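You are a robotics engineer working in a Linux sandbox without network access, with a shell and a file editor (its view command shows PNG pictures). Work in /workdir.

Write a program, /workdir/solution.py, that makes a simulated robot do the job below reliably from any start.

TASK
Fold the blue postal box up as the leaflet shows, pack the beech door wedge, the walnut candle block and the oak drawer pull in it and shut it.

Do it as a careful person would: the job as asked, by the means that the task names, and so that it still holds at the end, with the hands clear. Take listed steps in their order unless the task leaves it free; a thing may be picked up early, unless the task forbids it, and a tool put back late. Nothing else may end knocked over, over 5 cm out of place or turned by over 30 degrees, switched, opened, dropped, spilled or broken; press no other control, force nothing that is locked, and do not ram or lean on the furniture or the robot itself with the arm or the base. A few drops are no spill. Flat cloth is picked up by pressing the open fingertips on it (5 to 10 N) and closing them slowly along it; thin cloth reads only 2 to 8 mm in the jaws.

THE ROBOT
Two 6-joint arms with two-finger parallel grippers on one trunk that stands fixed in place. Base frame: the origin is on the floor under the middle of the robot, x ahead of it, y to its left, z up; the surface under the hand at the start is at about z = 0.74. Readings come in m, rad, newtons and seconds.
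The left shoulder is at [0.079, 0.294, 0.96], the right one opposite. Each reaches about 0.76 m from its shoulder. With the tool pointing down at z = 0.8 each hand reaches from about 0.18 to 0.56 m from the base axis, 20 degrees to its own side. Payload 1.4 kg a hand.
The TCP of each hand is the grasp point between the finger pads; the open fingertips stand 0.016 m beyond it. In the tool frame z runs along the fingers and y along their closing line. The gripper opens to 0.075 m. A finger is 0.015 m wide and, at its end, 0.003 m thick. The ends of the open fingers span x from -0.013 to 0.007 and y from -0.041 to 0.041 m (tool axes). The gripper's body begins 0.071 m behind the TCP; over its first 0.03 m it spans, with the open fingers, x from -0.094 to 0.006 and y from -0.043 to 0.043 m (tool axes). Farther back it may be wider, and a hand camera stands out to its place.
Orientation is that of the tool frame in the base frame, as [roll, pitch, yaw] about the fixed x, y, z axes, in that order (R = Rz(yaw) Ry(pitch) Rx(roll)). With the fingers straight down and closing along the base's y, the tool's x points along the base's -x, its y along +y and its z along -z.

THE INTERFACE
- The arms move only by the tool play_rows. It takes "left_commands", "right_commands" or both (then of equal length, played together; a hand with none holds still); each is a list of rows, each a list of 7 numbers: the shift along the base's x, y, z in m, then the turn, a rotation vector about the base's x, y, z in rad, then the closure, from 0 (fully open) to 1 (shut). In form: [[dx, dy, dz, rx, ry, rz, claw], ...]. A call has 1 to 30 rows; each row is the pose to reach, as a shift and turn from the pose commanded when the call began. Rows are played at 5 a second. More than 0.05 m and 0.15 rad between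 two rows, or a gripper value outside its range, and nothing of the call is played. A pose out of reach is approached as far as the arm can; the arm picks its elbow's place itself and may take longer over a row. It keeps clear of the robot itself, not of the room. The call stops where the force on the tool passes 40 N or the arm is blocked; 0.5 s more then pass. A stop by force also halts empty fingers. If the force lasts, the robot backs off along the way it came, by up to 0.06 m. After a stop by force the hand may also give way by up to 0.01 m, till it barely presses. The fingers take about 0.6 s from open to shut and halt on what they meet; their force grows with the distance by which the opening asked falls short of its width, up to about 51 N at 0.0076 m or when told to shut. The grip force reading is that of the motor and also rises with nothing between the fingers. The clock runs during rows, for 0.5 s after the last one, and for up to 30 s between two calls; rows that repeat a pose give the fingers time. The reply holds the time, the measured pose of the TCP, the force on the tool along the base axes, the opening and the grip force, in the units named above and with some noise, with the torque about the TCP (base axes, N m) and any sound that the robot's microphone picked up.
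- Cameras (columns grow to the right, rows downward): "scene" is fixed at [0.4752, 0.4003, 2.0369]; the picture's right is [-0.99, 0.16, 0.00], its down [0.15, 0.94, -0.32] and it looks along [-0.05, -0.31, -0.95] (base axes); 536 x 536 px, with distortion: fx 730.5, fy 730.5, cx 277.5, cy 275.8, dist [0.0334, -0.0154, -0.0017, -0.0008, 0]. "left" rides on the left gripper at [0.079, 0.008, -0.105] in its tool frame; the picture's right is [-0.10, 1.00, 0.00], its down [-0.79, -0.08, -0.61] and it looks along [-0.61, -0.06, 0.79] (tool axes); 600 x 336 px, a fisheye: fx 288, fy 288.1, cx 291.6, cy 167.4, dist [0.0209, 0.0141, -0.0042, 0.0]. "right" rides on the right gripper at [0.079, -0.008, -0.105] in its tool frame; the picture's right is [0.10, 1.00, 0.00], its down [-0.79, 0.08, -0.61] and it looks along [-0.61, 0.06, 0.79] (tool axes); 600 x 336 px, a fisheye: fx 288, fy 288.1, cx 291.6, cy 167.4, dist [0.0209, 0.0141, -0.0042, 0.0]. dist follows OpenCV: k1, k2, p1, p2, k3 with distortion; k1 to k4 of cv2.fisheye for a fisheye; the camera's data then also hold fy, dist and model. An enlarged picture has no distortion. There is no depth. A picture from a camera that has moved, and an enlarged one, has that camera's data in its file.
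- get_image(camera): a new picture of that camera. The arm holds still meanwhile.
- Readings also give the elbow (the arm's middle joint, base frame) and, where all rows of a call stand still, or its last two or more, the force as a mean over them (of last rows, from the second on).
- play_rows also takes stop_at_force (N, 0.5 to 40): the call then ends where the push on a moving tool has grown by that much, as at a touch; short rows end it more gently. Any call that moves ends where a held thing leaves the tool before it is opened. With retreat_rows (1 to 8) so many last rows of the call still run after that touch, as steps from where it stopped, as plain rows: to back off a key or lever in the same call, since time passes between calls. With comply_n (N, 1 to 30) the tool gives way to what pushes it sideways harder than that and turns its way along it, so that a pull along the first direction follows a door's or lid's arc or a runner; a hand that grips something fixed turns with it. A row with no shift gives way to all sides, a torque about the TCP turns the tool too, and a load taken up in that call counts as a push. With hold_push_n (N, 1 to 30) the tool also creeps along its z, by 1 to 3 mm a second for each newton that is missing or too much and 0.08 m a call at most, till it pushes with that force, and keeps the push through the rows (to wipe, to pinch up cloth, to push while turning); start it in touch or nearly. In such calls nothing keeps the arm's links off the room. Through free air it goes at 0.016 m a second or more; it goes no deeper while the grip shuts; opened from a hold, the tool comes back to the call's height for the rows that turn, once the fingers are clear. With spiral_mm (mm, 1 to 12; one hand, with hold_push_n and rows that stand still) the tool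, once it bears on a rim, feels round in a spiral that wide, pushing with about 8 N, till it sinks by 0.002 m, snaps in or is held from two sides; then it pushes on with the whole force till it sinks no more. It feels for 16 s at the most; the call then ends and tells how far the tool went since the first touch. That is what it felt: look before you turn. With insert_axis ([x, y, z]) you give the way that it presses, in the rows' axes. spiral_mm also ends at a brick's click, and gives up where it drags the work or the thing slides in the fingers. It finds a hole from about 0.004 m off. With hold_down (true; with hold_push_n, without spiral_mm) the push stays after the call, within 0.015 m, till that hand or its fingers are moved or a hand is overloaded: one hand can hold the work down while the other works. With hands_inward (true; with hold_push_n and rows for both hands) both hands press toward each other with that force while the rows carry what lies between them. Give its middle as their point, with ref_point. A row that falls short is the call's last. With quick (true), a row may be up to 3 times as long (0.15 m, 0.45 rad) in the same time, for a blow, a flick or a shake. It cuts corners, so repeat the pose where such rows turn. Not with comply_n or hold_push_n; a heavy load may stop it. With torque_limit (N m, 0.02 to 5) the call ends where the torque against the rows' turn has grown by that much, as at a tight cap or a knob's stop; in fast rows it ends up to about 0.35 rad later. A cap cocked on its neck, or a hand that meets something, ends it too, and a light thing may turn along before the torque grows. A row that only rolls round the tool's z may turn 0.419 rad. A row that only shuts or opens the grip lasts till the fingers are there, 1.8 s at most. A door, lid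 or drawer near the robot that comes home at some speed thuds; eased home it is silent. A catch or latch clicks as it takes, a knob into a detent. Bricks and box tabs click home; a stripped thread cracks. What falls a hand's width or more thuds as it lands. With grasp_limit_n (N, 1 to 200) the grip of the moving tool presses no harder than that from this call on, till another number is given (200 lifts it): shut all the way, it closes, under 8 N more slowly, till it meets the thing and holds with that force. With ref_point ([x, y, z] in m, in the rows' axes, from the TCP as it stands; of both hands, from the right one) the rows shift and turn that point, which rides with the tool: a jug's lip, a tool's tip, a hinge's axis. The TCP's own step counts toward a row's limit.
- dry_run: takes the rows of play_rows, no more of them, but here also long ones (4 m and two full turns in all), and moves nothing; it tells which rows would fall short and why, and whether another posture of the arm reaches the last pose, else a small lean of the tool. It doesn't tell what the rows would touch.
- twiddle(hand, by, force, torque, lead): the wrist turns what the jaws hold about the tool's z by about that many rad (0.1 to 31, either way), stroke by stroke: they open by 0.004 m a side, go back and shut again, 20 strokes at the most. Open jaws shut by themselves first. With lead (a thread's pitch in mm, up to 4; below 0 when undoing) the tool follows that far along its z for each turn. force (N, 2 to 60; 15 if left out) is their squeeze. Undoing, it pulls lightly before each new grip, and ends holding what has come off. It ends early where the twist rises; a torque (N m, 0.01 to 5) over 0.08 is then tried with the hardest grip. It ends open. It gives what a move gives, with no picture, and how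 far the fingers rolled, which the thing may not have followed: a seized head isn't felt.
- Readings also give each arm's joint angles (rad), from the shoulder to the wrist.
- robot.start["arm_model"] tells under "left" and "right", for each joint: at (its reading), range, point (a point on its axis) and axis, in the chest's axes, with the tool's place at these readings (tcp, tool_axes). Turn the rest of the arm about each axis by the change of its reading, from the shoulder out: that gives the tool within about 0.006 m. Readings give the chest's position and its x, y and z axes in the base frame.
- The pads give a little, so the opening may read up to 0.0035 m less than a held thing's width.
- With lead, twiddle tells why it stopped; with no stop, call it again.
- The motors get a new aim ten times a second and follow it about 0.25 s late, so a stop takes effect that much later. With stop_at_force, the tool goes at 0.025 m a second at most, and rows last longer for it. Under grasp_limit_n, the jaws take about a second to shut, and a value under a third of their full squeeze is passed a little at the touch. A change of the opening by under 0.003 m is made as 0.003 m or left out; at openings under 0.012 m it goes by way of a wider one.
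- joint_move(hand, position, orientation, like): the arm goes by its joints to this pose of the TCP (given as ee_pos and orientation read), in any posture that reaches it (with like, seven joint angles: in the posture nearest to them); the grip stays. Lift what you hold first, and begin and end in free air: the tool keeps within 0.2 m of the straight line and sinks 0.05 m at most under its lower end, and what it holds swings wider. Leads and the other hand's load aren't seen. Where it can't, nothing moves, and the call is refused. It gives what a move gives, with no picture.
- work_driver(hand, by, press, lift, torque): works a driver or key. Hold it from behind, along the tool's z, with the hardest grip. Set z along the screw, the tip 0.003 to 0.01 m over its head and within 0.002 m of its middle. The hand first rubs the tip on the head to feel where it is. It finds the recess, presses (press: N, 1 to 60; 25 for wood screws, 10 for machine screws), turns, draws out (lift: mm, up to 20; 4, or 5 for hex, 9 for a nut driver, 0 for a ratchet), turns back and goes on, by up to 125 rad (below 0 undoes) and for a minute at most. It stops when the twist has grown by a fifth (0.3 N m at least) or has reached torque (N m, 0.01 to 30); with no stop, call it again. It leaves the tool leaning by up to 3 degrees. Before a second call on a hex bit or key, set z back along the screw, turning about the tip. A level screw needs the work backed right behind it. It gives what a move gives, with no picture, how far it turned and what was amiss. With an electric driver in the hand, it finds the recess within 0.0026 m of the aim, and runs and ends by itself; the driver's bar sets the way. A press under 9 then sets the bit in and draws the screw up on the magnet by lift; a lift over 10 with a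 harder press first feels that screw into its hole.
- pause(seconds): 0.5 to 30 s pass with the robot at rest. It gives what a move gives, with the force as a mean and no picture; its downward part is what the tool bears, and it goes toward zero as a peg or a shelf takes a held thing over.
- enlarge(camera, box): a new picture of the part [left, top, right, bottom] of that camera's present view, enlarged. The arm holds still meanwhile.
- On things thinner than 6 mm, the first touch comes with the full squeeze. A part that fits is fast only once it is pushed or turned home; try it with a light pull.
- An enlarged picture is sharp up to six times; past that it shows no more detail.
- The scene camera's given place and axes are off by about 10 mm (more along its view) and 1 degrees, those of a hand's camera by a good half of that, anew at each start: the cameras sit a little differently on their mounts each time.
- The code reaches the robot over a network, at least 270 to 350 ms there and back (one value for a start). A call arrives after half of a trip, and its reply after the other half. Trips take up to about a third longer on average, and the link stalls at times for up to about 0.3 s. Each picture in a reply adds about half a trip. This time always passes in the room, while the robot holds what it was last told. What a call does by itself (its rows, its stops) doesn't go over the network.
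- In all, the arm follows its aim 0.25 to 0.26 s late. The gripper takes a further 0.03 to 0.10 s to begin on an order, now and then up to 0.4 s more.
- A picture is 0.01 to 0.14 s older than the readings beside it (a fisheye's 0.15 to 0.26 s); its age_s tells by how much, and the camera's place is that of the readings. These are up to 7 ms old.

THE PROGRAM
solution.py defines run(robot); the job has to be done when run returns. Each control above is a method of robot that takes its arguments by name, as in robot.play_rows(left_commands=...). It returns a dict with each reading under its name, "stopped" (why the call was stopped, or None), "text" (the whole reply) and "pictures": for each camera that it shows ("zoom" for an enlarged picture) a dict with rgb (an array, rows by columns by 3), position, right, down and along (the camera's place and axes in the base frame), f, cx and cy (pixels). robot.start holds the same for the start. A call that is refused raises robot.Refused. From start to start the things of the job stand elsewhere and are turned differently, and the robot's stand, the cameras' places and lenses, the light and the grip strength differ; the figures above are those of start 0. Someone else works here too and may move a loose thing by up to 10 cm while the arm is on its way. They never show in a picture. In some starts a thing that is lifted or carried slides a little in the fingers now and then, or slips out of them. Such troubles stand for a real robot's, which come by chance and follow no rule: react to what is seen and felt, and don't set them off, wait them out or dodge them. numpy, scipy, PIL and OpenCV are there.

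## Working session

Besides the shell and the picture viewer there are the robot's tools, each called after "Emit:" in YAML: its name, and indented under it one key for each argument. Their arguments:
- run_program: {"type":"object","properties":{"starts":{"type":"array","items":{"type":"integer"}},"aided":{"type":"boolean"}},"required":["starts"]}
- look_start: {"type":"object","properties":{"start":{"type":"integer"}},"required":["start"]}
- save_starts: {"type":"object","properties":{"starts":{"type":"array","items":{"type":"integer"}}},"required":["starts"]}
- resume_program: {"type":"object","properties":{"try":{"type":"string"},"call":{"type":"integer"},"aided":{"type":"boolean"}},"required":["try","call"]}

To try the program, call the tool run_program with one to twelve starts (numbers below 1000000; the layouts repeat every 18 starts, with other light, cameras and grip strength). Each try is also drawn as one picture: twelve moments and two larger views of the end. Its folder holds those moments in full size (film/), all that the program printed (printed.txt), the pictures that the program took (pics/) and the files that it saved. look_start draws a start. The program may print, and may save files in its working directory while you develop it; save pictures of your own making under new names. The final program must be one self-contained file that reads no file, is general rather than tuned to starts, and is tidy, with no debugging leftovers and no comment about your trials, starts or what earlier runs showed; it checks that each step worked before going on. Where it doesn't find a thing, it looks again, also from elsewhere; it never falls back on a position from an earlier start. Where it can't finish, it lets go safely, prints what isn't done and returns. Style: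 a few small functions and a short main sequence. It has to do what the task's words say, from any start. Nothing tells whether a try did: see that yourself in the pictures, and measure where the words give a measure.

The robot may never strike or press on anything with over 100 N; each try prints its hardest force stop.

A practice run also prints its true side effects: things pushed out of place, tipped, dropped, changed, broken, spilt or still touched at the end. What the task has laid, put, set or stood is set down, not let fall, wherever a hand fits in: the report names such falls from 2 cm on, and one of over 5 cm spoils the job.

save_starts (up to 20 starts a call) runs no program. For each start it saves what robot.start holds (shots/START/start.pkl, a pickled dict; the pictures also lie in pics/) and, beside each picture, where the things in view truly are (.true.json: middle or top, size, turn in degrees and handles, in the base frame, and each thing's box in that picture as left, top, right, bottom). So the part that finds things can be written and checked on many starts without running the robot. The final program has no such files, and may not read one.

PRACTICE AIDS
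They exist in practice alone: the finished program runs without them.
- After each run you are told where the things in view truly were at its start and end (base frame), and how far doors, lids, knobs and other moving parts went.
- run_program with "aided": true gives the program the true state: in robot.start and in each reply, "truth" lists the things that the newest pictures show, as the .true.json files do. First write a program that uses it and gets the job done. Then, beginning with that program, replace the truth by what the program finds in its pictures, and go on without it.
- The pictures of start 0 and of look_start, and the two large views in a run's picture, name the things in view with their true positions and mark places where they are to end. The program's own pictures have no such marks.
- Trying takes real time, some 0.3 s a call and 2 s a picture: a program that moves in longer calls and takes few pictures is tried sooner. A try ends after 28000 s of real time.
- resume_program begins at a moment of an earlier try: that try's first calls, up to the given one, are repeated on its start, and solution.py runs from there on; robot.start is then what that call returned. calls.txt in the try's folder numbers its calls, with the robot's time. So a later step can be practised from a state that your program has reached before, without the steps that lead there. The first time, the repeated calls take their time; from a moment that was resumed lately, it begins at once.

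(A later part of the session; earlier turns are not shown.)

```bash
cd /workdir; cat src/a_base.py src/b_arm.py src/f_move.py
```

```text
from collections import namedtuple
from contextlib import suppress
from copy import copy
from functools import partial
from itertools import dropwhile, product

import cv2
import numpy as np
from scipy.ndimage import map_coordinates
from scipy.optimize import least_squares
from scipy.spatial.transform import Rotation

TABLE = 0.74
CARD = 0.003
TIP = 0.018                      # where the fingertips touch, beyond the TCP
JAW = 0.075
X, Y, Z = np.eye(3)
rad = np.radians


class Failed(Exception):
    """A step of the job can't be done."""


# ---------------------------------------------------------------- poses

def turn(vector):
    return Rotation.from_rotvec(vector).as_matrix()


def turn_of(R):
    return Rotation.from_matrix(R).as_rotvec()


def about(axis, angle):
    """Rotations about the x, y or z axis (0, 1, 2) by an array of angles."""
    i, j = (axis + 1) % 3, (axis + 2) % 3
    R = np.zeros(np.shape(angle) + (3, 3))
    R[..., axis, axis] = 1
    R[..., i, i] = R[..., j, j] = np.cos(angle)
    R[..., j, i] = np.sin(angle)
    R[..., i, j] = -R[..., j, i]
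    return R


def pose(R=np.eye(3), p=np.zeros(3)):
    R, p = np.asarray(R, float), np.asarray(p, float)
    T = np.zeros(np.broadcast_shapes(R.shape[:-2], p.shape[:-1]) + (4, 4))
    T[..., :3, :3], T[..., :3, 3], T[..., 3, 3] = R, p, 1
    return T


def small_pose(x):
    return pose(turn(x[3:6]), x[:3])


def flat_pose(x, y, yaw):
    return pose(about(2, yaw), np.stack([x, y, TABLE + 0 * x], -1))


def raised(T, height):
    return pose(p=height * Z) @ T


def backed(T, by):
    return T @ pose(p=-by * Z)


def apply(T, points):
    return np.asarray(points) @ np.swapaxes(T[..., :3, :3], -1, -2) + (T[..., None, :3, 3] if T.ndim > 2 else T[:3, 3])


def unit(v):
    return v / np.linalg.norm(v, axis=-1, keepdims=True)


def heading(angle):
    return np.stack([np.cos(angle), np.sin(angle), 0 * angle], -1)


def azimuth(v):
    return np.arctan2(v[..., 1], v[..., 0])


def wrap(angle):
    return (angle + np.pi) % (2 * np.pi) - np.pi


def upright(yaw):
    """Fingers down, with the camera's side of the hand toward the heading yaw."""
    return about(2, yaw) @ np.diag([1.0, -1.0, -1.0])


def leaning(yaw, toward, lean):
    """As upright, with the hand's top leant toward a heading."""
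    return about(2, toward) @ about(1, lean) @ upright(yaw - toward)


def wrench(push, R=np.eye(3)):
    """A force followed by a torque (none, if only a force is given), turned by R."""
    push = np.asarray(push, float)
    return np.concatenate([push[..., :3] @ R.T, push[..., 3:] @ R.T if push.shape[-1] > 3 else 0 * push], -1)


inv = np.linalg.inv


# ---------------------------------------------------------------- arms

JOINTS = [0, 1, 3, 4, 5, 6]
# Spread of an arm's unknowns: joint zeros, foot pose, camera pose, play and sag.
ARM_SPREAD = np.array([[.02, .03, .03, .04, .04, .04], [.007] * 3 + [.012] * 3,
                       [.005, .005, .01] + [.008] * 3, [.002] * 6, [1e-6, .01, .01, .01, .01, 1e-6]])
PLAY = -0.002
# In rad: each joint's friction, its growth with the load (N m), and the sag with that load.
FRICTION = np.array([[8.2, 8, 6, 11.5, 12, 12.7], [0, 2.1, 2.3, 4, 13, 0], [0, -0.4, -0.6, 0, 0, 0]]) / 1e3
STIFFNESS = np.array([80.0, 80, 80, 10, 10, 10])    # of the joints, N m / rad


class Arm:
    """One arm: its kinematics, their measured errors, and the friction of its joints."""
    load = np.zeros((0, 4))      # balls that fill what the hand carries

    def __init__(self, start, side):
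        model = start["arm_model"][side]
        point, axes = np.array(model["point"])[JOINTS], np.array(model["tool_axes"])
        self.side, self.sign = side, np.sign(model["axis"][0][2])
        self.range = np.array(model["range"])[JOINTS]
        self.q = np.array(model["at"])[JOINTS]
        self.foot = np.r_[point[0, :2], point[1, 2]] + start["chest position"]
        wrist = point[5] + axes[2] * (axes[2] @ (point[4] - point[5]))
        self.links = np.linalg.norm([np.r_[(point[1] - point[0])[:2], 0], point[2] - point[1],
                                     point[3] - point[2], wrist - point[3]], axis=1)
        self.crook = self.q[1] + self.q[2] - np.arccos(unit(point[3] - point[2])[2])
        self.reach = axes @ (model["tcp"] - wrist) + TIP * Z
        seen = camera_pose(start["pictures"][side])
        self.mount = inv(self.read(self.q)) @ seen
        outward = np.sign(self.foot[1])      # at rest the arm swings out, the farther if the scene camera looks past it
        self.aside = outward * (1.55 if outward * start["pictures"]["scene"]["position"][1] > 0.55 else 0.75)
        self.error = np.zeros((5, 6))
        self.aim, self.goal = self.q.copy(), self.q.copy()
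        self.way = np.zeros(6)
        self.claw, self.width, self.force, self.push = 0.0, JAW, np.zeros(3), np.zeros(6)

    def skeleton(self, q):
        """Shoulder, elbow, forearm's end and wrist, and the tool's axes, for joint angles q."""
        swing = about(2, self.sign * q[..., 0])
        pitch = np.cumsum(q[..., 1:4], -1)
        angles = np.concatenate([np.full_like(q[..., :1], np.pi / 2), pitch - [0, self.crook, 0]], -1)
        bones = np.stack([np.sin(angles), 0 * angles, np.cos(angles)], -1) * self.links[:, None]
        R = (swing @ about(1, pitch[..., 2]) @ about(0, self.sign * (q[..., 4] - np.pi / 2))
             @ about(2, self.sign * q[..., 5]))
        return np.cumsum(bones, -2) @ np.swapaxes(swing, -1, -2) + self.foot, R

    def read(self, q):
        """The fingertips' pose as the motors have it."""
        points, R = self.skeleton(q)
        return pose(R, points[..., 3, :] + R @ self.reach)

    def bend(self, q, way, error):
        """How far the joints truly stand from their readings."""
        pitch = np.cumsum(q[..., 1:4], -1) - [0, self.crook, 0]
        lever = np.sin(pitch)
        load = np.stack([0 * q[..., 0], lever[..., 0] + lever[..., 1], lever[..., 1], lever[..., 2],
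                         (q[..., 4] - np.pi / 2) * np.cos(pitch[..., 2]), 0 * q[..., 0]], -1)
        return error[0] + (error[3] + PLAY) * way + error[4] * load

    def footing(self, error):
        return pose(p=self.foot) @ small_pose(error[1]) @ pose(p=-self.foot)

    def tip(self, q=None, way=None, error=None):
        """The fingertips' true pose."""
        q, way = (self.q, self.way) if q is None else (q, 0 if way is None else way)
        error = self.error if error is None else error
        return self.footing(error) @ self.read(q + self.bend(q, way, error))

    def camera(self):
        return self.tip() @ self.mount @ small_pose(self.error[2])

    def solve(self, T):
        """Joint readings for true fingertip poses, and how far inside their ranges they stay."""
        T = inv(self.footing(self.error)) @ T
        wrist = T[..., :3, 3] - T[..., :3, :3] @ self.reach - self.foot
        swing = azimuth(wrist)
        M = about(2, -swing) @ T[..., :3, :3]
        pitch = np.arctan2(M[..., 0, 2], M[..., 2, 2]) % (2 * np.pi)
        out, upper, fore, last = self.links
        r = np.hypot(wrist[..., 0], wrist[..., 1]) - out - last * np.sin(pitch)
        h = wrist[..., 2] - last * np.cos(pitch)
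        cosine = (r * r + h * h - upper ** 2 - fore ** 2) / (2 * upper * fore)
        elbow = np.arccos(np.clip(cosine, -1, 1))
        shoulder = np.arctan2(r, h) - np.arctan2(fore * np.sin(elbow), upper + fore * np.cos(elbow))
        q = np.stack([self.sign * swing, shoulder, elbow + self.crook, pitch - shoulder - elbow - self.crook,
                      np.pi / 2 - self.sign * np.arcsin(np.clip(M[..., 1, 2], -1, 1)),
                      self.sign * np.arctan2(M[..., 1, 0], M[..., 1, 1])], -1)
        q = q - self.bend(q - self.error[0], 0, self.error)
        return q, self.margin(q) - 5 * np.maximum(cosine - 1, 0)

    def margin(self, q):
        """How far joint angles stay inside their ranges, and from a stretched elbow."""
        inside = np.minimum(q - self.range[:, 0], self.range[:, 1] - q).min(-1)
        return np.minimum(inside, q[..., 2] - self.crook - 0.3)

    def strain(self, q, push):
        """How far the aims must lie beyond the joints for the fingertips to give a force and a torque."""
        T, nudged = self.read(q)[..., None, :, :], self.read(q[..., None, :] + 1e-5 * np.eye(6))
        spin = (nudged[..., :3, :3] @ np.swapaxes(T[..., :3, :3], -1, -2))[..., [2, 0, 1], [1, 2, 0]]
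        levers = np.concatenate([nudged[..., :3, 3] - T[..., :3, 3], spin], -1) / 1e-5
        return (levers * wrench(push)[..., None, :]).sum(-1) / STIFFNESS

    def lag(self, q, way):
        """How far the joints stay behind their aims: their friction grows with the weight they bear."""
        points, R = self.skeleton(q)
        out = heading(self.sign * q[0])
        shoulder, elbow, fore, wrist = points @ out
        hand = wrist + 0.07 * R[:, 2] @ out
        forearm = 9.8 * (hand - elbow) + 7.8 * (fore - elbow)
        load = np.array([0, forearm + 29.4 * (elbow - shoulder), forearm, 9.8 * (hand - fore),
                         0.7 * R[:, 2] @ np.cross(Z, out), 0])
        return way * (FRICTION[0] + FRICTION[1] * np.abs(load)) + FRICTION[2] * load

    def aims(self, path):
        """Motor aims that make the joints follow a path in spite of their friction."""
        at, aims = self.goal, []
        for q in path:
            moved = np.abs(q - at) > 0.0015
            self.way = np.where(moved, np.sign(q - at), self.way)
            at = np.where(moved, q, at)
            aims.append(q + self.lag(q, self.way) - (self.error[3] + PLAY) * self.way)
        return np.array(aims)

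    def nudged(self, q):
        """Aims for a small correction of an arm that stands free."""
        short = q - (self.error[3] + PLAY) * self.way - self.q
        way = np.where(np.abs(short) > 0.0025, np.sign(short), 0)
        back = self.q + 0.5 * short + 0.9 * self.lag(q, way)
        aim = np.where(way == 0, self.aim, np.where(way == self.way, self.aim + 0.9 * short, back))
        self.way = np.where(way == 0, self.way, way)
        return aim

    def rows(self, aims, claws):
        tcp = self.read(np.vstack([self.aim, aims])) @ pose(p=-TIP * Z)
        turns = turn_of(tcp[1:, :3, :3] @ tcp[0, :3, :3].T)
        return np.c_[tcp[1:, :3, 3] - tcp[0, :3, 3], turns, claws].tolist()

    def rest(self):
        """After a stop the motors aim at where the joints are."""
        self.aim, self.goal, self.push = self.q.copy(), self.q.copy(), np.zeros(6)

    def take(self, reply):
        if self.side + "_joint angles" in reply:
            self.q = np.array(reply[self.side + "_joint angles"])[JOINTS]
            self.width = reply[self.side + "_grip_width"]
            self.force = np.array(reply[self.side + "_force"])


# ---------------------------------------------------------------- moving

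def between(A, B, fractions):
    s = np.asarray(fractions)[:, None]
    return pose(turn(s * turn_of(B[:3, :3] @ A[:3, :3].T)) @ A[:3, :3], A[:3, 3] + s * (B[:3, 3] - A[:3, 3]))


def timed(poses, forces, speed):
    """Poses a row apart along a way through the given ones, and their places among those.

    A repeated pose lasts a row, and a force is built up gently."""
    lengths = [max(np.linalg.norm(B[:3, 3] - A[:3, 3]) / speed, np.linalg.norm(turn_of(B[:3, :3] @ A[:3, :3].T))
                   / min(0.55, 8 * speed), 0.2 * np.allclose(A, B), 1e-6) for A, B in zip(poses, poses[1:])]
    marks = np.r_[0, np.cumsum(np.maximum(lengths, np.diff(np.sqrt(np.linalg.norm(forces, axis=1) + 1)) / 2.5))]
    steps = np.r_[np.ones(int(np.ceil(marks[-1] * 5 - 0.4))), 0.4]
    times = np.cumsum(steps) / steps.sum() * marks[-1]
    places = np.interp(times, marks, np.arange(len(poses)))
    legs = np.minimum(places.astype(int), len(lengths) - 1)
    return np.array([between(poses[k], poses[k + 1], [s - k])[0] for k, s in zip(legs, places)]), places


def resampled(values, places):
    return np.array([np.interp(places, np.arange(len(values)), column) for column in np.transpose(values)]).T


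class Hands:
    """Both arms, moved in true coordinates."""

    def __init__(self, robot):
        self.robot = robot
        self.arms = self.left, self.right = Arm(robot.start, "left"), Arm(robot.start, "right")
        self.clicks, self.astray = 0, set()

    def take(self, reply):
        for arm in self.arms:
            arm.take(reply)
        self.clicks += str(reply.get("heard", "")).count("click")
        return reply

    def play(self, paths, claws=None, pushes=None, **options):
        """Plays joint paths, a row for each entry, for one arm or both."""
        count = max(len(path) for path in paths.values())
        plans = {}
        for arm, path in paths.items():
            index = np.minimum(np.arange(count), len(path) - 1)
            path = np.asarray(path)[index]
            push = np.broadcast_to((pushes or {}).get(arm, 0.0), (index[-1] + 1, 6))[index]
            aims = np.clip(arm.aims(path) + arm.strain(path, push), *(arm.range + [.004, -.004]).T)
            arm.goal, arm.push = path[-1], push[-1]
            plans[arm] = np.c_[aims, np.broadcast_to((claws or {}).get(arm, arm.claw), index[-1] + 1)[index].clip(0, 1)]
        return self.send(plans, **options)

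    def send(self, plans, **options):
        plans = spaced(plans)
        for first in range(0, len(next(iter(plans.values()))), 30):
            part = {arm: plan[first:first + 30] for arm, plan in plans.items()}
            rows = {arm.side + "_commands": arm.rows(plan[:, :6], plan[:, 6]) for arm, plan in part.items()}
            reply = self.take(self.robot.play_rows(**rows, **options))
            for arm, plan in part.items():
                arm.aim, arm.claw = plan[-1, :6], plan[-1, 6]
            if reply["stopped"] or "out of reach" in reply["text"]:
                self.astray = set(self.arms)
            if reply["stopped"]:
                for arm in self.arms:
                    arm.rest()
                break
        return reply

    def line(self, arm, poses, speed=0.12, width=None, push=np.zeros(3), rest=1, hold=0, **options):
        """Takes the fingertips along straight lines through poses, with an opening and a push at each.

        With hold, the other hand presses down that hard, and against the push."""
        claw = arm.claw if width is None else 1 - np.asarray(width) / JAW
        extras = np.c_[np.broadcast_to(claw, len(poses)), np.broadcast_to(wrench(push), (len(poses), 6))]
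        extras = np.vstack([np.r_[arm.claw, arm.push], extras])
        steps, places = timed([arm.tip(arm.goal), *poses], extras[:, 1:4], speed)
        (path, margin), extras = arm.solve(steps), resampled(extras, places)
        if margin[-1] < -0.02:
            raise Failed("a hand can't reach")
        index = np.minimum(np.arange(len(path) + rest), len(path) - 1)
        paths, pushes = {arm: path[index]}, {arm: extras[index, 1:]}
        if hold:
            other = self.other(arm)
            paths[other], pushes[other] = other.goal + 0 * paths[arm], wrench(pushes[arm][:, :3] * [-0.6, -0.6, 0] - hold * Z)
        return self.play(paths, {arm: extras[index, 0]}, pushes, **options)

    def together(self, ends):
        """Takes both hands at once along short lines, each to a pose with an opening and a push."""
        shares = np.array([0.2, 0.4, 0.6, 0.8, 1, 1])
        return self.play({arm: arm.solve(between(arm.tip(arm.goal), T, shares))[0] for arm, (T, _, _) in ends.items()},
                         {arm: 1 - width / JAW for arm, (_, width, _) in ends.items()},
                         {arm: arm.push + np.outer(shares, push - arm.push) for arm, (_, _, push) in ends.items()})

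    def grip(self, arm, width, **options):
        """Opens or shuts the fingers of a hand that stands still."""
        return self.send({arm: np.tile(np.r_[arm.aim, 1 - np.clip(width / JAW, 0, 1)], (2, 1))}, **options)

    def withdraw(self, arm, by):
        """Takes a hand back from what it touches."""
        T = arm.tip()
        self.line(arm, [T, raised(T, 0.005), backed(raised(T, 0.005), by)], 0.1)

    def swing(self, ways, widths=None):
        """Takes arms through free air by their joints, together, through the given joint angles."""
        ways = {arm: np.vstack([arm.goal, way]) for arm, way in ways.items()}
        fine = np.linspace(0, len(next(iter(ways.values()))) - 1, 121)
        seconds = 1e-6
        for arm, way in ways.items():
            T = arm.read(resampled(way, fine))
            seconds = np.maximum(seconds, np.maximum(
                np.linalg.norm(np.diff(T[:, :3, 3], axis=0), axis=1) / 0.2,
                np.linalg.norm(turn_of(T[1:, :3, :3] @ np.swapaxes(T[:-1, :3, :3], 1, 2)), axis=1) / 0.65))
        steps = np.r_[0.6, np.ones(int(seconds.sum() * 5)), 0.5, 0.2, 0]
        places = np.interp(np.cumsum(steps) / steps.sum() * seconds.sum(), np.r_[0, np.cumsum(seconds)], fine)
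        reply = self.play({arm: resampled(way, places) for arm, way in ways.items()},
                          {arm: 1 - width / JAW for arm, width in (widths or {}).items()})
        if reply["stopped"] and "left the tool" not in reply["stopped"]:
            raise Failed("an arm was stopped on its way")
        for arm in ways:
            self.restate(arm)

    def restate(self, arm):
        """After a stop, tells a hand in free air its aim outright, as the rows only count on from the last one."""
        if arm in self.astray:
            T = arm.read(arm.aim) @ pose(p=-TIP * Z)
            self.take(self.robot.joint_move(hand=arm.side, position=T[:3, 3].tolist(), like=np.insert(arm.aim, 2, 0).tolist(),
                                            orientation=Rotation.from_matrix(T[:3, :3]).as_euler("xyz").tolist()))
            self.astray.remove(arm)

    def other(self, arm):
        return self.left if arm is self.right else self.right

    def settle(self, arm, T, within=0.001, tries=3):
        """Corrects the hand's place in free air till it is within so much of the pose."""
        for _ in range(tries):
            if np.linalg.norm(arm.tip()[:3, 3] - T[:3, 3]) < within:
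                break
            self.send({arm: np.tile(np.r_[arm.nudged(arm.solve(T)[0]), arm.claw], (2, 1))})

    def wait(self, seconds):
        self.take(self.robot.pause(seconds=seconds))

    def picture(self, camera):
        return self.take(self.robot.get_image(camera=camera))["pictures"][camera]

    def enlarged(self, box):
        return self.take(self.robot.enlarge(camera="scene", box=[int(edge) for edge in box]))["pictures"]["zoom"]


def spaced(plans):
    """Puts rows in between wherever a step would be too long for the robot."""
    plans = {arm: np.vstack([np.r_[arm.aim, arm.claw], plan]) for arm, plan in plans.items()}
    need = 0
    for arm, plan in plans.items():
        T = arm.read(plan[:, :6]) @ pose(p=-TIP * Z)
        need = np.maximum.reduce([need + 0 * plan[1:, 0], np.linalg.norm(np.diff(T[:, :3, 3], axis=0), axis=1) / 0.047,
                                  np.linalg.norm(turn_of(T[1:, :3, :3] @ np.swapaxes(T[:-1, :3, :3], 1, 2)), axis=1) / 0.144])
    at = np.concatenate([k + np.arange(1, n + 1) / n for k, n in enumerate(need.astype(int) + 1)])
    return {arm: resampled(plan, at) for arm, plan in plans.items()}
```

```bash
cd /workdir; cat src/d_box.py src/g_shape.py src/h_plan.py
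```

```text
# ---------------------------------------------------------------- the box

def mirrored(half):
    return half + [(-u, v) for u, v in half[::-1]]


def box_panels():
    """Name: (parent, a point of the crease, outward direction, outline), flat, from the floor's middle.

    u runs across the blank and v toward the lid; the figures are in mm."""
    panels = {
        "floor": (None, (0, 0), (0, 1), mirrored([(86.5, -81.5), (86.5, 81.5)])),
        "front": ("floor", (0, -81.5), (0, -1), mirrored([(88, -132.3), (88, -81.5)])),
        "rim": ("front", (0, -132.3), (0, -1), mirrored([(84, -139.2), (84, -132.3)])),
        "inner": ("rim", (0, -139.2), (0, -1), mirrored([(80.9, -188.3), (83.7, -139.2)])),
        "back": ("floor", (0, 81.5), (0, 1), mirrored([(86.4, 81.5), (86.4, 132.5)])),
        "lid": ("back", (0, 132.5), (0, 1), mirrored([(82.5, 132.5), (82.5, 285.3)])),
        "flap": ("lid", (0, 285.3), (0, 1), mirrored([(77, 285.3), (65.5, 327.5)]))}
    ear = [(89.8, 78.5), (135.6, 78.5), (135.6, 118), (125.9, 137.3), (89.8, 137.3)]
    wing = [(82, 138.4), (89.5, 139.7), (98.5, 145.6), (106.5, 154), (116, 168.6), (124.6, 185.6),
            (124.6, 261.7), (82, 278)]
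    for s, tag in ((1, "+"), (-1, "-")):
        wall = [(86.5, -78.5), (137.4, -78.5), (137.4, 78.5), (86.5, 78.5)]
        panels["side" + tag] = ("floor", (86.5 * s, 0), (s, 0), [(u * s, v) for u, v in wall][::s])
        panels["wing" + tag] = ("lid", (82 * s, 0), (s, 0), [(u * s, v) for u, v in wing][::s])
        for e, end in ((1, "back ear"), (-1, "front ear")):
            panels[end + tag] = ("side" + tag, (0, 78.5 * e), (0, e), [(u * s, v * e) for u, v in ear][::s * e])
    return {name: (parent, np.r_[np.array(at) / 1e3, CARD / 2], np.r_[out, 0.0], np.array(outline) / 1e3)
            for name, (parent, at, out, outline) in panels.items()}


PANELS = box_panels()


class Box:
    """Where the box stands and how far each crease is folded."""

    def __init__(self, T, angles=None):
        self.T, self.angles = T, dict.fromkeys(PANELS, 0.0) | (angles or {})

    def frame(self, name):
        """Takes points of the flat blank's panel to where they are now."""
        parent, at, out, _ = PANELS[name]
        if parent is None:
            return self.T
        R = turn(np.cross(out, Z) * self.angles[name])
        return self.frame(parent) @ pose(R, at - R @ at)

    def frames(self):
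        return np.array([self.frame(name) for name in PANELS])

    def folded(self, angles):
        return Box(self.T, self.angles | angles)

    def crease(self, name):
        """The frame of a panel's crease in that of the box: x leads on into the unfolded panel, z to the inside."""
        parent, at, out, _ = PANELS[name]
        return inv(self.T) @ self.frame(parent) @ pose(np.c_[out, np.cross(Z, out), Z], at)

    def corners(self, names=PANELS):
        """Of these panels, in the box's frame."""
        local = Box(np.eye(4), self.angles)
        return np.vstack([apply(local.frame(n), np.c_[PANELS[n][3], 0 * PANELS[n][3][:, 0]]) for n in names])

    def blocks(self, names=PANELS):
        """Blocks round those of these panels that don't lie on the table."""
        blocks = [(self.frame(n), np.r_[PANELS[n][3].min(0), 0], np.r_[PANELS[n][3].max(0), CARD]) for n in names]
        return [(T, low, high) for T, low, high in blocks if T[2, 2] < 0.99 or T[2, 3] > TABLE + 0.01]


def depth(name):
    """How far a panel reaches from its crease."""
    _, at, out, outline = PANELS[name]
    return ((outline - at[:2]) @ out[:2]).max()


def family(name):
    """A panel and all that hang on it."""
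    return [name] + [n for child, panel in PANELS.items() if panel[0] == name for n in family(child)]


def edge_points(name, step=0.005):
    """Points round a flat panel, the outward direction at each, and whether the card is cut there."""
    outline, found = np.pad(PANELS[name][3], ((0, 0), (0, 1))), []
    creases = [panel[1:3] for other, panel in PANELS.items() if panel[0] and name in (other, panel[0])]
    for a, b in zip(outline, np.roll(outline, -1, 0)):
        count, along = int((np.linalg.norm(b - a) - 0.001) / step), unit(b - a)
        cut = not any(abs((a - at) @ out) + abs((b - at) @ out) < 0.002 for at, out in creases)
        for p in (a + b) / 2 + np.outer(np.arange(count) - (count - 1) / 2, along * step):
            if not (p[1] < -0.188 and 0.028 < abs(p[0]) < 0.067):       # the tabs stand out here
                found.append(np.r_[p, np.cross(along, Z), cut])
    return np.array(found)


def bounds(name):
    """The half planes whose common part is a flat panel."""
    outline = PANELS[name][3]
    normals = unit(np.roll(outline, -1, 0) - outline)[:, ::-1] * [1, -1]
    return np.resize(np.c_[normals, (normals * outline).sum(1)], (8, 3))


NAMES = list(PANELS)
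EDGES = np.vstack([edge_points(name) for name in NAMES])
OWNERS = np.concatenate([[k] * len(edge_points(name)) for k, name in enumerate(NAMES)])
BOUNDS = np.array([bounds(name) for name in NAMES])
MOVES = np.array([[name in family(crease) for crease in NAMES[1:]] for name in NAMES])


# ---------------------------------------------------------------- clearances

def beads(a, b, r0, r1, n):
    return np.linspace([*a, r0], [*b, r1], n) / 1e3


# Balls (x, y, z, radius) in the fingertips' frame that fill one finger and the rest of a hand.
FINGER = np.vstack([beads((3.5, 1, -2), (2, 4, -28), 2, 4.5, 3), beads((-3.5, 1, -2), (-22, 4, -28), 2, 4.5, 3),
                    beads((0, 7, -42), (-29, 7, -42), 7.5, 7, 2), beads((-4, 10, -57), (-46, 10, -57), 11, 10, 3),
                    beads((-5, 12, -74), (-85, 12, -76), 12, 11, 4)])
HAND = np.vstack([beads((-7, y, -95), (-79, y, -95), 17, 17, 4) for y in (-28, 0, 28)]
                 + [beads((-44, 0, -124), (-44, 0, -194), 31, 31, 3), beads((-82, 0, -117), (-82, 0, -117), 18, 18, 1),
                    beads((5, 0, -133), (55, 0, -133), 12, 12, 3), beads((85, 0, -130), (85, 0, -130), 21, 21, 1)])
EXTREMES = [3, 11, 14, 19]       # the balls of a hand that stand out farthest
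TIPS = 12                        # so many of an arm's balls, the first ones, are meant to touch things
CHEST = (np.eye(4), np.array([-0.16, -0.46, 0.835]), np.array([0.16, 0.46, 0.893]))


def hand_balls(width, T, load=Arm.load):
    """Middles and radii of the balls that fill a hand with its fingertips at T."""
    sides = np.tile([1, -1], len(FINGER))[:, None]
    hand = np.vstack([np.repeat(FINGER, 2, 0) * np.c_[sides ** 2, sides, sides ** 2, sides ** 2], HAND, load])
    spread = np.multiply.outer(width, np.vstack([sides * Y / 2, np.zeros((len(hand) - len(sides), 3))]))
    return apply(T, hand[:, :3] + spread), hand[:, 3]


def arm_balls(arm, q, width):
    """Middles and radii of the balls that fill an arm, but for its shoulder."""
    q = q + arm.error[0]
    shoulder, elbow, fore, wrist = np.moveaxis(arm.skeleton(q)[0][..., None, :], -3, 0)
    across = heading(arm.sign * q[..., :1] + np.pi / 2)
    up, out = np.cross(unit(fore - elbow), across), np.cross(unit(wrist - fore), across)
    s = np.linspace(0, 1, 6)[:, None]
    links = np.concatenate([shoulder + (elbow - shoulder) * s[3:], elbow + (fore - elbow) * s + 0.058 * (1 - s) * up,
                            (fore + wrist) / 2, wrist + 0.052 * out], -2)
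    hand, radii = hand_balls(width, arm.read(q), arm.load)
    middles = np.concatenate([hand, links], -2)
    radii = np.r_[radii, np.array([35, 40, 45, 42, 38, 35, 33, 33, 36, 34, 37]) / 1e3]
    return np.float32(apply(arm.footing(arm.error), middles)), np.float32(radii)


def gaps(balls, blocks):
    """How far each ball stays from the nearest of some blocks (pose, low corner, high corner)."""
    middles, radii = balls
    nearest = np.ones(middles.shape[:-1])
    for T, low, high in blocks:
        beyond = np.abs((middles - apply(T, (low + high) / 2)) @ T[:3, :3]) - (high - low) / 2
        nearest = np.minimum(nearest, np.sqrt((np.maximum(beyond, 0) ** 2).sum(-1)))
    return nearest - radii


def ball_gap(a, b):
    """How far two sets of balls stay apart."""
    square = (a[0] ** 2).sum(-1)[..., :, None] + (b[0] ** 2).sum(-1)[..., None, :] - 2 * a[0] @ np.swapaxes(b[0], -1, -2)
    return ((np.sqrt(np.abs(square)) - b[1]).min(-1) - a[1]).min(-1)


def over_table(balls):
    return balls[0][..., 2] - balls[1] - TABLE


# ---------------------------------------------------------------- planning

Stroke = namedtuple("Stroke", "poses widths pushes speed")      # of the fingertips, in the box's frame
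Work = namedtuple("Work", "strokes holds press cost how")       # the other hand may press at one of the holds
Task = namedtuple("Task", "works moving states enough", defaults=((), 0.006))   # states: angles that moving panels pass
Plan = namedtuple("Plan", "room arm work hold")                 # hold: the other hand's pose in the box's frame
AMPLE = 0.02                                                    # more room than this is no better
HOLD, HOVER = 15.0, 0.06                                        # the holding hand's push, and its height before
HOLD_TURNS = np.array([(yaw, toward, lean) for yaw in rad(np.arange(0, 360, 24)) for lean in rad([12, 30, 45])
                       for toward in rad(np.arange(0, 360, 30 if lean > 0.3 else 90))])


def stroke(frame, R, points, widths, pushes=(0, 0, 0), speed=0.08, side=np.zeros(3)):
    """The pad of the finger on that side (with none, the middle) goes through points of a frame."""
    points = np.atleast_2d(points)
    widths = np.broadcast_to(widths, len(points))
    aside = R[..., 1] * np.sign(R[..., 1] @ side)[..., None] * widths[:, None] / 2
    return Stroke(frame @ pose(R, points - aside), widths, wrench(pushes, frame[:3, :3]) + np.zeros((len(points), 6)), speed)


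def chain(*strokes):
    return Stroke(*(np.concatenate([s[k] for s in strokes]) for k in range(3)), strokes[0].speed)


def arc(radius, angles, along=0.0):
    """Points round a crease, in its frame."""
    angles = np.atleast_1d(angles)
    return np.c_[radius * np.cos(angles), along + 0 * angles, radius * np.sin(angles)]


def corner_drop(R):
    """How far the fingertips' lowest corner lies under their middle."""
    return 0.006 * np.abs(R[..., 2, 0])


def elbow_room(arm, T, width, push, things, panels):
    """The balls of an arm at some poses and at its aims for them, and the room that it has, in m or tens of rad."""
    q, margin = arm.solve(T)
    aim = q + arm.strain(q, push)
    balls, aimed = arm_balls(arm, q, width), arm_balls(arm, aim, width)
    margin = np.minimum.reduce([margin, arm.margin(aim), 2.25 - q[..., 2]])
    card = np.minimum(gaps(balls, panels), over_table(balls))[..., TIPS:].min(-1)
    give = np.linalg.norm(aimed[0][..., 0, :] - balls[0][..., 0, :], axis=-1)
    room = np.minimum.reduce([(margin - 0.03) / 10, card + 0.004, gaps(balls, things).min(-1) - 0.008,
                              gaps(aimed, [CHEST]).min(-1) - 0.008, (0.135 - give) / 2])
    return q, np.stack([balls[0], aimed[0]]), balls[1], room


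def presses(points):
    """All the poses in which shut fingers may press on some points."""
    R = leaning(*HOLD_TURNS.T)
    return pose(R, np.array(points)[:, None] + corner_drop(R)[:, None] * Z).reshape(-1, 4, 4)


def best_hold(arm, box, work, things, table, panels, swept):
    """The best of a work's holds, clear of the balls that the other arm sweeps."""
    down, press = box.T @ work.holds, work.press
    cost = 0.006 * (1 + down[:, 2, 2]) + np.linspace(0, 0.002, len(down))
    able = (arm.solve(down)[1] > 0.1) & (inside(table, down[:, :3, 3]) > 0.005)
    best = -1, None
    if not able.any():
        return best
    down, cost = down[able], cost[able]
    _, middles, radii, room = elbow_room(arm, np.stack([down, backed(down, HOVER)]), 0, [[box.T[:3, :3] @ press], [0 * Z]], things, panels)
    room = np.minimum(room.min(0), AMPLE) - cost
    for batch in np.array_split(np.argsort(-room), len(room) // 40 + 1):
        if room[batch[0]] <= best[0] + 0.001:
            break
        apart = np.minimum(ball_gap((middles[:, 0, batch], radii), swept).min(0),
                           ball_gap((middles[0, 1, batch], radii), [part[:len(radii)] for part in swept]))
        score = np.minimum(room[batch], apart - 0.02 - cost[batch])
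        if score.max() > best[0]:
            best = score.max(), inv(box.T) @ down[batch[score.argmax()]]
    return best


def joined(works):
    """The poses, openings and pushes of each work, as arrays."""
    return [np.array([np.concatenate([s[k] for s in work.strokes]) for work in works]) for k in range(3)]


def backing(table, T, pushes):
    """The room that the table's edge leaves to fingertips that press down hard."""
    return np.where(pushes[..., 2] < -10, (inside(table, T[..., :3, 3]) - 0.015) / 2, 1)


def hopes(arms, places, table, works):
    """For each place of the box, the most room that the joints, the table and the robot's chest leave to any of the works."""
    poses, widths, pushes = joined(works)
    best = np.full(len(places), -1.0)
    for arm in arms:
        T = places[:, None, None] @ poses
        q, margin = arm.solve(T)
        room = np.minimum((np.minimum(margin, 2.25 - q[..., 2]) - 0.03) / 10, backing(table, T, pushes))
        room = np.minimum(room, gaps((apply(T, HAND[EXTREMES, :3]), HAND[EXTREMES, 3]), [CHEST]).min(-1) - 0.008)
        best = np.maximum(best, (np.minimum(room.min(-1), AMPLE) - [work.cost for work in works]).max(-1))
    return best


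def choose(arms, box, things, table, task):
    """The arm and the way of working that leave the most room, with a hold for the other hand if one is asked for."""
    works, standing = task.works, box.blocks(set(PANELS) - set(task.moving))
    if not works:
        return Plan(-1, None, None, None)
    passing = standing + [block for angles in task.states for block in box.folded(angles).blocks(task.moving)]
    poses, widths, pushes = joined(works)
    options = []
    for arm in arms:
        q, middles, radii, room = elbow_room(arm, box.T @ poses, widths, wrench(pushes, box.T[:3, :3]), things, standing)
        room = np.minimum(room, backing(table, box.T @ poses, pushes)).min(1)
        room = np.minimum(room, AMPLE) - [work.cost for work in works] - (np.abs(np.diff(q, axis=1)).max((1, 2)) > 2)
        options += [(room[k], arm, work, middles[:, k], radii) for k, work in enumerate(works)]
    best = Plan(-1, None, None, None)
    for room, arm, work, middles, radii in sorted(options, key=lambda option: -option[0])[:12]:
        if room <= max(best.room + 0.002, -0.015):
            break
        hold = None
        if work.holds is not None:
            other = arms[1 - arms.index(arm)]
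            held, hold = best_hold(other, box, work, things, table, passing, outstanding(middles, radii))
            room = min(room, held - work.cost)
        if room > best.room:
            best = Plan(room, arm, work, hold)
    return best


def outstanding(middles, radii, count=7):
    """The balls of a few of an arm's postures, the first one first, that stand for all of them."""
    middles = middles.reshape(-1, len(radii), 3)
    picked = [0]
    for _ in range(count - 1):
        picked.append(np.abs(middles[:, None] - middles[picked]).max((2, 3)).min(1).argmax())
    return middles[picked].reshape(-1, 3), np.tile(radii, count)


def standby(arm):
    """Joint angles with the hand out of the way, on its own side."""
    return arm.solve(pose(upright(np.pi + arm.aside), arm.foot * [1, 1, 0] + 0.26 * heading(arm.aside) + 0.98 * Z))[0]


def route(arms, goals, widths, things, panels, rng):
    """Joint angles for both arms to pass through on the way to their goals, clear of all things and of each other."""
    ends = np.array([[arm.goal for arm in arms], [goals.get(arm, arm.goal) for arm in arms]])
    free = np.array([arm in goals for arm in arms])[:, None]
    away = np.array([standby(arm) for arm in arms])
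    best = np.inf, None
    for spread in (0, 0.1, 0.2, 0.3, 0.4, 0.4, 0.6, 0.6):
        count = 60 if spread else 1
        share = np.sort(rng.uniform(-0.3, 1.3, (count, 2, 2, 1)), 1).clip(0, 1) if spread else np.reshape([.3, .6], (1, 2, 1, 1))
        vias = ends[0] + share * (ends[1] - ends[0])
        vias += free * spread * (rng.uniform(0, 2, (count, 1, 2, 1)) ** 2 / 2 * (away - vias)
                                 + rng.normal(size=(count, 1, 2, 6)) * 0.6 - np.array([0, 1, 1, -2, 0, 0]) / 3)
        ways = np.concatenate([np.broadcast_to(ends[:1], (count, 1, 2, 6)), vias, np.broadcast_to(ends[1:], (count, 1, 2, 6))], 1)
        q = np.concatenate([np.linspace(ways[:, k], ways[:, k + 1], 9, axis=1) for k in range(3)], 1)
        balls = [arm_balls(arm, q[:, :, k], max(arm.width, widths.get(arm, 0))) for k, arm in enumerate(arms)]
        rooms = [ball_gap(*balls) - 0.02]
        for k, arm in enumerate(arms):
            rooms += [gaps(balls[k], things).min(-1) - 0.01, np.minimum(gaps(balls[k], panels), over_table(balls[k])).min(-1),
                      arm.margin(q[:, :, k]) / 5]
        rooms = np.array(rooms)
        lack = (np.minimum(np.minimum(rooms[..., :1], rooms[..., -1:]) - 0.003, 0.015) - rooms).max((0, 2)).clip(0)
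        cost = 1000 * lack + (np.abs(np.diff(ways, axis=1)) * [2, 2, 1, 1, 1, 1]).max((2, 3)).sum(1)
        if cost.min() < best[0]:
            best = cost.min(), ways[cost.argmin()], lack[cost.argmin()]
        if best[2] < 0.001:
            break
    log("route", spread, best[0], best[2])
    if best[2] > 0.012:
        raise Failed("no free way for the arms")
    return {arm: best[1][1:, k] for k, arm in enumerate(arms) if arm in goals}
```

```bash
cd /workdir; cat src/i_bench.py src/j_setup.py src/n_main.py
```

```text
# ---------------------------------------------------------------- the bench

HOME = np.array([0.4, 0.0])      # where the middle of the blank is best worked on


def grown(block, by):
    return block[0], block[1] - by, block[2] + by


def item_block(name, T):
    return T, SIZES[name] * np.array([-0.5, -0.5, 0]), SIZES[name] * np.array([0.5, 0.5, 1])


class Bench:
    """The hands, and what is known of the things before them."""

    def __init__(self, robot):
        self.hands = Hands(robot)
        self.scene = np.eye(4)           # takes the scene camera's given pose to its true one
        self.box, self.guesses = Box(flat_pose(*TABLE_MIDDLE)), []      # guesses: angles that the next look may find
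        self.items, self.packed = {}, {}                                # poses on the table, and in the box
        self.leaflet, self.table, self.mirrors = [], None, [1, -1]
        self.margin = 0.03               # round all things, for as long as the arms' errors aren't known
        self.rng = np.random.default_rng(0)

    def things(self, but=None):
        blocks = self.leaflet + [item_block(name, T) for name, T in self.items.items() if name != but]
        return [CHEST] + [grown(block, self.margin) for block in blocks]

    def contents(self):
        return [item_block(name, self.box.T @ T) for name, T in self.packed.items()]

    def scene_view(self, points=None, doubt=(0.003, 0.001)):
        """The scene camera's view, enlarged round some points if they are given."""
        picture = self.hands.robot.start["pictures"]["scene"]
        size = np.array(picture["rgb"].shape[1::-1])
        if points is None:
            picture = self.hands.picture("scene")
        else:
            pixels = project(picture, self.scene @ camera_pose(picture), points)
            half = np.clip(np.ptp(pixels, axis=0).max() / 2 + 12, 45, size.min() / 2)
            middle = np.clip((pixels.min(0) + pixels.max(0)) / 2, half, size - half)
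            picture = self.hands.enlarged(np.r_[middle - half, middle + half])
        return View(picture, self.scene @ camera_pose(picture), doubt)

    def hand_view(self, arm, doubt=(0.0007, 0.003)):
        self.hands.restate(arm)
        return View(self.hands.picture(arm.side), arm.camera(), doubt)

    def expect(self, name, likely, low, high):
        """Tells the next look at what angle a crease is likely to rest, and between which ones for sure."""
        self.box.angles[name] = likely
        self.guesses = [{name: angle} for angle in np.arange(low, high, 0.002 / min(depth(name) * len(family(name)), 0.12))]

    def look(self, arm=None):
        """Finds the box's place and angles anew, above all as a hand in free air sees them; gives how far it has moved."""
        views = [self.hand_view(arm)] if arm else []
        views.append(self.scene_view(apply(self.box.T, self.box.corners())))
        box, share = track(views, self.box, self.guesses)
        if share < 0.45:
            views.append(self.scene_view())
            rough = find_box(views, self.box, place_of(self.box.T), [0.15, 0.15, rad(48)])
            box, share = max([(box, share)] + [track(views, rough, self.guesses) for _ in [rough] if rough], key=lambda found: found[1])
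        if share < 0.2:
            raise Failed("the box isn't to be seen")
        moved = np.abs(apply(inv(self.box.T) @ box.T, self.box.corners()) - self.box.corners()).max()
        self.box, self.guesses = box, []
        return moved

    def travel(self, poses, widths=None):
        """Takes hands through free air to poses, or to joint angles."""
        goals = {arm: arm.solve(T)[0] if np.ndim(T) == 2 else T for arm, T in poses.items()}
        self.hands.swing(route(self.hands.arms, goals, widths or {}, self.things(), self.box.blocks(), self.rng), widths)

    def stand_by(self):
        self.travel({arm: standby(arm) for arm in self.hands.arms})

    def let_go(self):
        """Takes both hands back from whatever they touch, and out of the way."""
        for arm in self.hands.arms:
            if arm.tip()[2, 3] < TABLE + 0.12:
                self.hands.grip(arm, arm.width + 0.012, grasp_limit_n=200)
                with suppress(Failed):
                    self.hands.withdraw(arm, HOVER)
        self.stand_by()

    def plan_at(self, T, task):
        """The best plan for a task with the box standing at T."""
        return choose(self.hands.arms, Box(T, self.box.angles), self.things(), self.table, task)

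    def places(self):
        """Where the box can slide to in a straight line, and what speaks against each place."""
        here = place_of(self.box.T)
        spots = np.r_[HOME, here[2]] + grid([0.14, 0.27, rad(60)], [0.02, 0.03, rad(12)])
        spots = spots[inside(self.table, apply(flat_pose(*spots.T), self.box.corners(["floor"]))).min(-1) > 0]
        corners = self.box.corners()
        rim = np.vstack([corners, (corners + np.roll(corners, 1, 0)) / 2])
        clear = gaps((apply(flat_pose(*np.linspace(here + 0 * spots, spots, 7).T), rim), 0), self.things()).min(-1)
        spots = spots[(clear >= np.minimum(clear[:, :1], [0] + [0.015] * 5 + [0.025]) - 0.001).all(1)]
        T = flat_pose(*spots.T)
        astray = np.linalg.norm(apply(T, [0.04 * Y])[:, 0, :2] - HOME, axis=1) + 0.2 * np.abs(T[:, 0, 1])
        return T, 0.025 * np.linalg.norm((spots - here) * [1, 1, 0.2], axis=1) + 0.025 * (astray - astray.min(initial=1))

    def better_place(self, task, room, enough):
        """A place to which the box is worth sliding for a task that has so much room now, or None."""
        places, costs = self.places()
        best = min(room + 0.003, enough) - 0.02 * (room < 0), None
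        hope = np.minimum(hopes(self.hands.arms, places, self.table, task.works), 0.014) - costs
        for k in np.argsort(-hope)[:50]:
            if hope[k] < best[0] + 0.002:
                break
            there = self.plan_at(places[k], task).room
            if there > room + 0.002 and min(there, 0.014) - costs[k] > best[0]:
                best = min(there, 0.014) - costs[k], places[k]
        return best[1]

    def plan(self, task):
        """The best plan for a task, if need be after the box is slid to a better place."""
        task = task._replace(works=[work._replace(cost=work.cost + self.rng.uniform(0, 0.001)) for work in task.works])
        plan = self.plan_at(self.box.T, task)
        for enough in np.minimum(task.enough, [1, 0.001, 0.001]):
            log("plan", task.moving[:1], plan.room, describe(plan))
            if plan.room >= enough or (place := self.better_place(task, plan.room, enough)) is None:
                break
            slide(self, place)
            plan = self.plan_at(self.box.T, task)
        if plan.room < -0.006:
            raise Failed("the hands have no room")
        return plan

    def begin(self, plan, gap=0):
        """Brings the working hand to its start, and has the other one press the card down or keep away."""
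        arm, other, first = plan.arm, self.hands.other(plan.arm), plan.work.strokes[0]
        aside = standby(other) if plan.hold is None else backed(self.box.T @ plan.hold, HOVER)
        self.travel({arm: self.box.T @ first.poses[0], other: aside}, {arm: first.widths[0], other: gap})
        if self.look(arm) > 0.03:
            raise Failed("the box has been moved")
        if plan.hold is not None:
            down = self.box.T @ plan.hold
            self.hands.line(other, [raised(backed(down, 0.004), 0.005), down, down, down], 0.06, push=np.outer([0, -1, -5, -10], Z))

    def do(self, arm, s, **options):
        """Makes a stroke."""
        return self.hands.line(arm, self.box.T @ s.poses, s.speed, s.widths, wrench(s.pushes, self.box.T[:3, :3]), **options)

    def do_both(self, strokes):
        """Takes both hands at once to the ends of their strokes."""
        self.hands.together({arm: (self.box.T @ s.poses[-1], s.widths[-1], wrench(s.pushes[-1], self.box.T[:3, :3]))
                             for arm, s in strokes.items()})

    def place(self, arm, name, side=0):
        """Where a hand's fingertips are in the frame of a crease: their middle, or the inner (-1) or outer (1) one."""
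        T = inv(self.box.T @ self.box.crease(name)) @ arm.tip()
        return T[:3, 3] + side * T[:3, 1] * np.sign(T[0, 1]) * arm.width / 2 - corner_drop(T[:3, :3]) * Z

    def end(self, plan):
        """Has the holding hand let go, and looks at what has come of the work."""
        if plan.hold is not None:
            self.hands.withdraw(self.hands.other(plan.arm), HOVER)
        self.look(plan.arm)


def box_grips(bench):
    """Ways to take the box along, by a wall or by pressing on its floor: the fingertips' pose, opening and push."""
    box, grips = bench.box, []
    turns = [upright(yaw) @ about(1, pitch) for yaw in (np.pi / 2, -np.pi / 2) for pitch in rad([0, 25, -25])]
    for wall in ("side+", "side-"):
        if box.angles[wall] > rad(70):
            grips += [(box.crease(wall) @ pose(R, arc(0.033, box.angles[wall], along)[0]), 0.028, 0, wall)
                      for R in turns for along in (0, 0.04, -0.04)]
    if not grips:
        grips = [(pose(about(2, yaw) @ R, [u, v, CARD + corner_drop(R)]), 0.06, 13, "floor")
                 for R in turns for yaw in rad([0, 45, 90, 135]) for u, v in ((0, 0), (0.04, 0), (-0.04, 0), (0, 0.04))]
    return [(T, width, press) for T, width, press, held in grips
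            if gaps(hand_balls(width, box.T @ T), box.blocks(set(PANELS) - {held}) + bench.contents()).min() > 0.001]


def slide(bench, goal):
    """Slides the box to another place."""
    def way():
        return inv(bench.box.T) @ between(bench.box.T, goal, np.linspace(0, 1, 7))
    works = []
    for grip, width, press in box_grips(bench):
        poses = np.array([raised(grip, 0.05), *(way() @ grip), raised(way()[-1] @ grip, 0.05)])
        works.append(Work([Stroke(poses, np.full(9, width), wrench(np.outer([0] + [-press] * 7 + [0], Z)), 0.08)],
                          None, None, 0.002 * abs(grip[2, 0]), (grip, width, press)))
    plan = bench.plan(Task(works, NAMES, enough=-1))
    hands, arm, (grip, width, press) = bench.hands, plan.arm, plan.work.how
    bench.begin(plan)
    poses = bench.box.T @ way() @ grip
    hands.line(arm, [raised(poses[0], 0.005), poses[0], poses[0]], 0.07, push=np.outer([0, 0.2, 1], -press * Z))
    if not press:
        hands.grip(arm, 0, grasp_limit_n=15)
    bench.box.T = goal
    hands.line(arm, poses, 0.07, push=press * (0.25 * unit(poses[-1, :3, 3] - poses[0, :3, 3] + 0.01 * Z) - Z))
    hands.grip(arm, width, grasp_limit_n=200)
    hands.withdraw(arm, 0.05)
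    bench.look(arm)


# ---------------------------------------------------------------- finding everything

def spot(bench, name, view):
    """Looks for an item on the table, and closely at what seems to be it."""
    T = spot_item(view, name)
    if T is None:
        return False
    close = view if view.picture.get("model") == "fisheye" else bench.scene_view(apply(T, 2 * item_corners(name)))
    T, (match,) = fit_item([close], name, place_of(T), [0.018, 0.018, np.pi])
    log("spot", name, place_of(T), match)
    if match > 0.35:
        bench.items[name] = T
    return match > 0.35


def survey(bench):
    """Finds the blank, the leaflet and the items, with the arms out of the way."""
    view = bench.scene_view()
    bench.leaflet = find_leaflet(view) or bench.leaflet
    blank = find_box([view], Box(np.eye(4))) or find_box([bench.hand_view(arm) for arm in bench.hands.arms], Box(np.eye(4)))
    if blank is None or not bench.leaflet:
        raise Failed("the blank or the leaflet isn't to be seen")
    bench.box, bench.items = blank, {}
    for name in SIZES:
        spot(bench, name, view)
    feet = apply(bench.leaflet[0][0] @ inv(LEAFLET_FACE), [[x, y, 0] for x in (-0.21, 0.21) for y in (0, 0.15)])
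    known = np.vstack([apply(blank.T, 0.8 * blank.corners()), feet, *(apply(T, item_corners(name)) for name, T in bench.items.items())])
    bench.table = find_table(view, known)


def viewpoints(bench, arm):
    """Joint angles from which a hand's camera sees much of the blank, each as unlike those before as can be."""
    middle = (HOME + bench.box.T[:2, 3]) / 2
    places = np.r_[middle, TABLE + 0.11] + bench.rng.uniform(-1, 1, (2500, 3)) * [0.12, 0.2, 0.035]
    T = pose(leaning(*(bench.rng.uniform(0, 1, (2500, 3)) * [2 * np.pi, 2 * np.pi, 0.75]).T), places)
    q, middles, radii, room = elbow_room(arm, T, JAW, 0 * Z, bench.things(), [])
    other = bench.hands.other(arm)
    room = np.minimum(room, ball_gap((middles[0], radii), arm_balls(other, standby(other), JAW)) - 0.08)
    rim = apply(inv(T @ arm.mount) @ bench.box.T, EDGES[EDGES[:, 6] > 0, :3][::4])
    x, y = np.moveaxis(project(bench.hands.robot.start["pictures"][arm.side], np.eye(4), rim), -1, 0)
    seen = (np.abs(x - 300) < 270) & (y > 20) & (y < np.where(np.abs(x - 300) < 150, 150, 310)) & (rim[..., 2] > 0)
    sight = (seen / np.linalg.norm(rim, axis=-1).clip(0.25)).sum(1) * (room > 0.012)
    q = q[np.argsort(-sight)[:max((sight > 0.5 * sight.max()).sum(), 20)]]
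    picked = [0]
    for _ in range(9):
        picked.append((np.abs(q[:, None] - q[picked]) * [2, 2, 2, 1, 1.5, 0.7]).sum(-1).min(1).argmax())
    return [*sorted(q[picked[:7]], key=lambda angles: angles[5]), *q[picked[7:]]]


def tour(bench, arm):
    """Sights of the blank by a hand's camera, and where the fingertips are in its pictures."""
    other, sights, pictures = bench.hands.other(arm), [], []
    for q in viewpoints(bench, arm):
        bench.travel({arm: q} if pictures else {arm: q, other: standby(other)}, {arm: JAW})
        view = bench.hand_view(arm, (0.02, 0.08))
        pictures.append(view.picture)
        if sight := sight_blank(view, bench.box):
            sights.append((arm.q, arm.way, inv(bench.box.T) @ sight[0], sight[1]))
        if len(sights) == 7:
            break
    if len(sights) < 5:
        raise Failed("a hand's camera doesn't find the blank")
    return sights, pictures[0], fingertip_pixels(arm, pictures)


def blank_in_scene(bench):
    """The blank's pose by the scene camera alone."""
    view = bench.scene_view(apply(bench.box.T, bench.box.corners()), (0.01, 0.02))
    sight = sight_blank(view, bench.box)
    if sight is None:
        raise Failed("the scene camera doesn't find the blank")
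    return view.T @ inv(sight[0]) @ bench.box.T


def calibrate(bench):
    """Measures the errors of the arms and the cameras on views of the flat blank."""
    bench.leaflet = find_leaflet(bench.scene_view())
    bench.stand_by()
    survey(bench)
    before = blank_in_scene(bench)
    tours = {arm: tour(bench, arm) for arm in bench.hands.arms}
    bench.stand_by()
    after = blank_in_scene(bench)
    blank, errors, misfit = fit_arms(tours, place_of(bench.box.T))
    if misfit > 1.0 or np.abs(place_of(inv(before) @ after)).max() > 0.005:
        raise Failed("the views of the blank don't agree")
    bench.hands.left.error, bench.hands.right.error = errors
    bench.scene, bench.margin = blank @ inv(after) @ bench.scene, 0
    survey(bench)
    bench.box = Box(blank)
    bench.look()


# ---------------------------------------------------------------- the job

STEPS = [("finding the things", calibrate),
         ("folding the side walls up", lambda bench: fold_each(bench, ["side+", "side-"], nip_task, nip_up)),
         ("folding the ears in", lambda bench: fold_each(bench, [name for name in NAMES if kind(name) == "ear"], ear_task, fold_ear)),
         ("folding the front wall up", raise_front),
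         ("rolling the inner wall in", roll_front),
         ("folding the wings and the flap up", lambda bench: fold_each(bench, ["wing+", "wing-", "flap"], nip_task, nip_up)),
         ("folding the back wall up", raise_back),
         ("packing the three pieces", pack_all),
         ("shutting the lid", shut_lid)]


def attempt(bench, step, tries=4):
    """Does a step; where it goes wrong, lets go, looks again and starts it over. Tells whether it got done."""
    for k in range(tries):
        try:
            if k:
                bench.let_go()
            if k and step is not calibrate:
                bench.look()
            step(bench)
            return True
        except (Failed, bench.hands.robot.Refused) as trouble:
            print(trouble)
    return False


def run(robot):
    bench = Bench(robot)
    left = list(dropwhile(lambda step: attempt(bench, step[1]), STEPS))
    with suppress(Failed, robot.Refused):
        bench.let_go()
    print("Not done: " + ", ".join(what for what, _ in left) if left else "The box is folded, packed and shut.")
```

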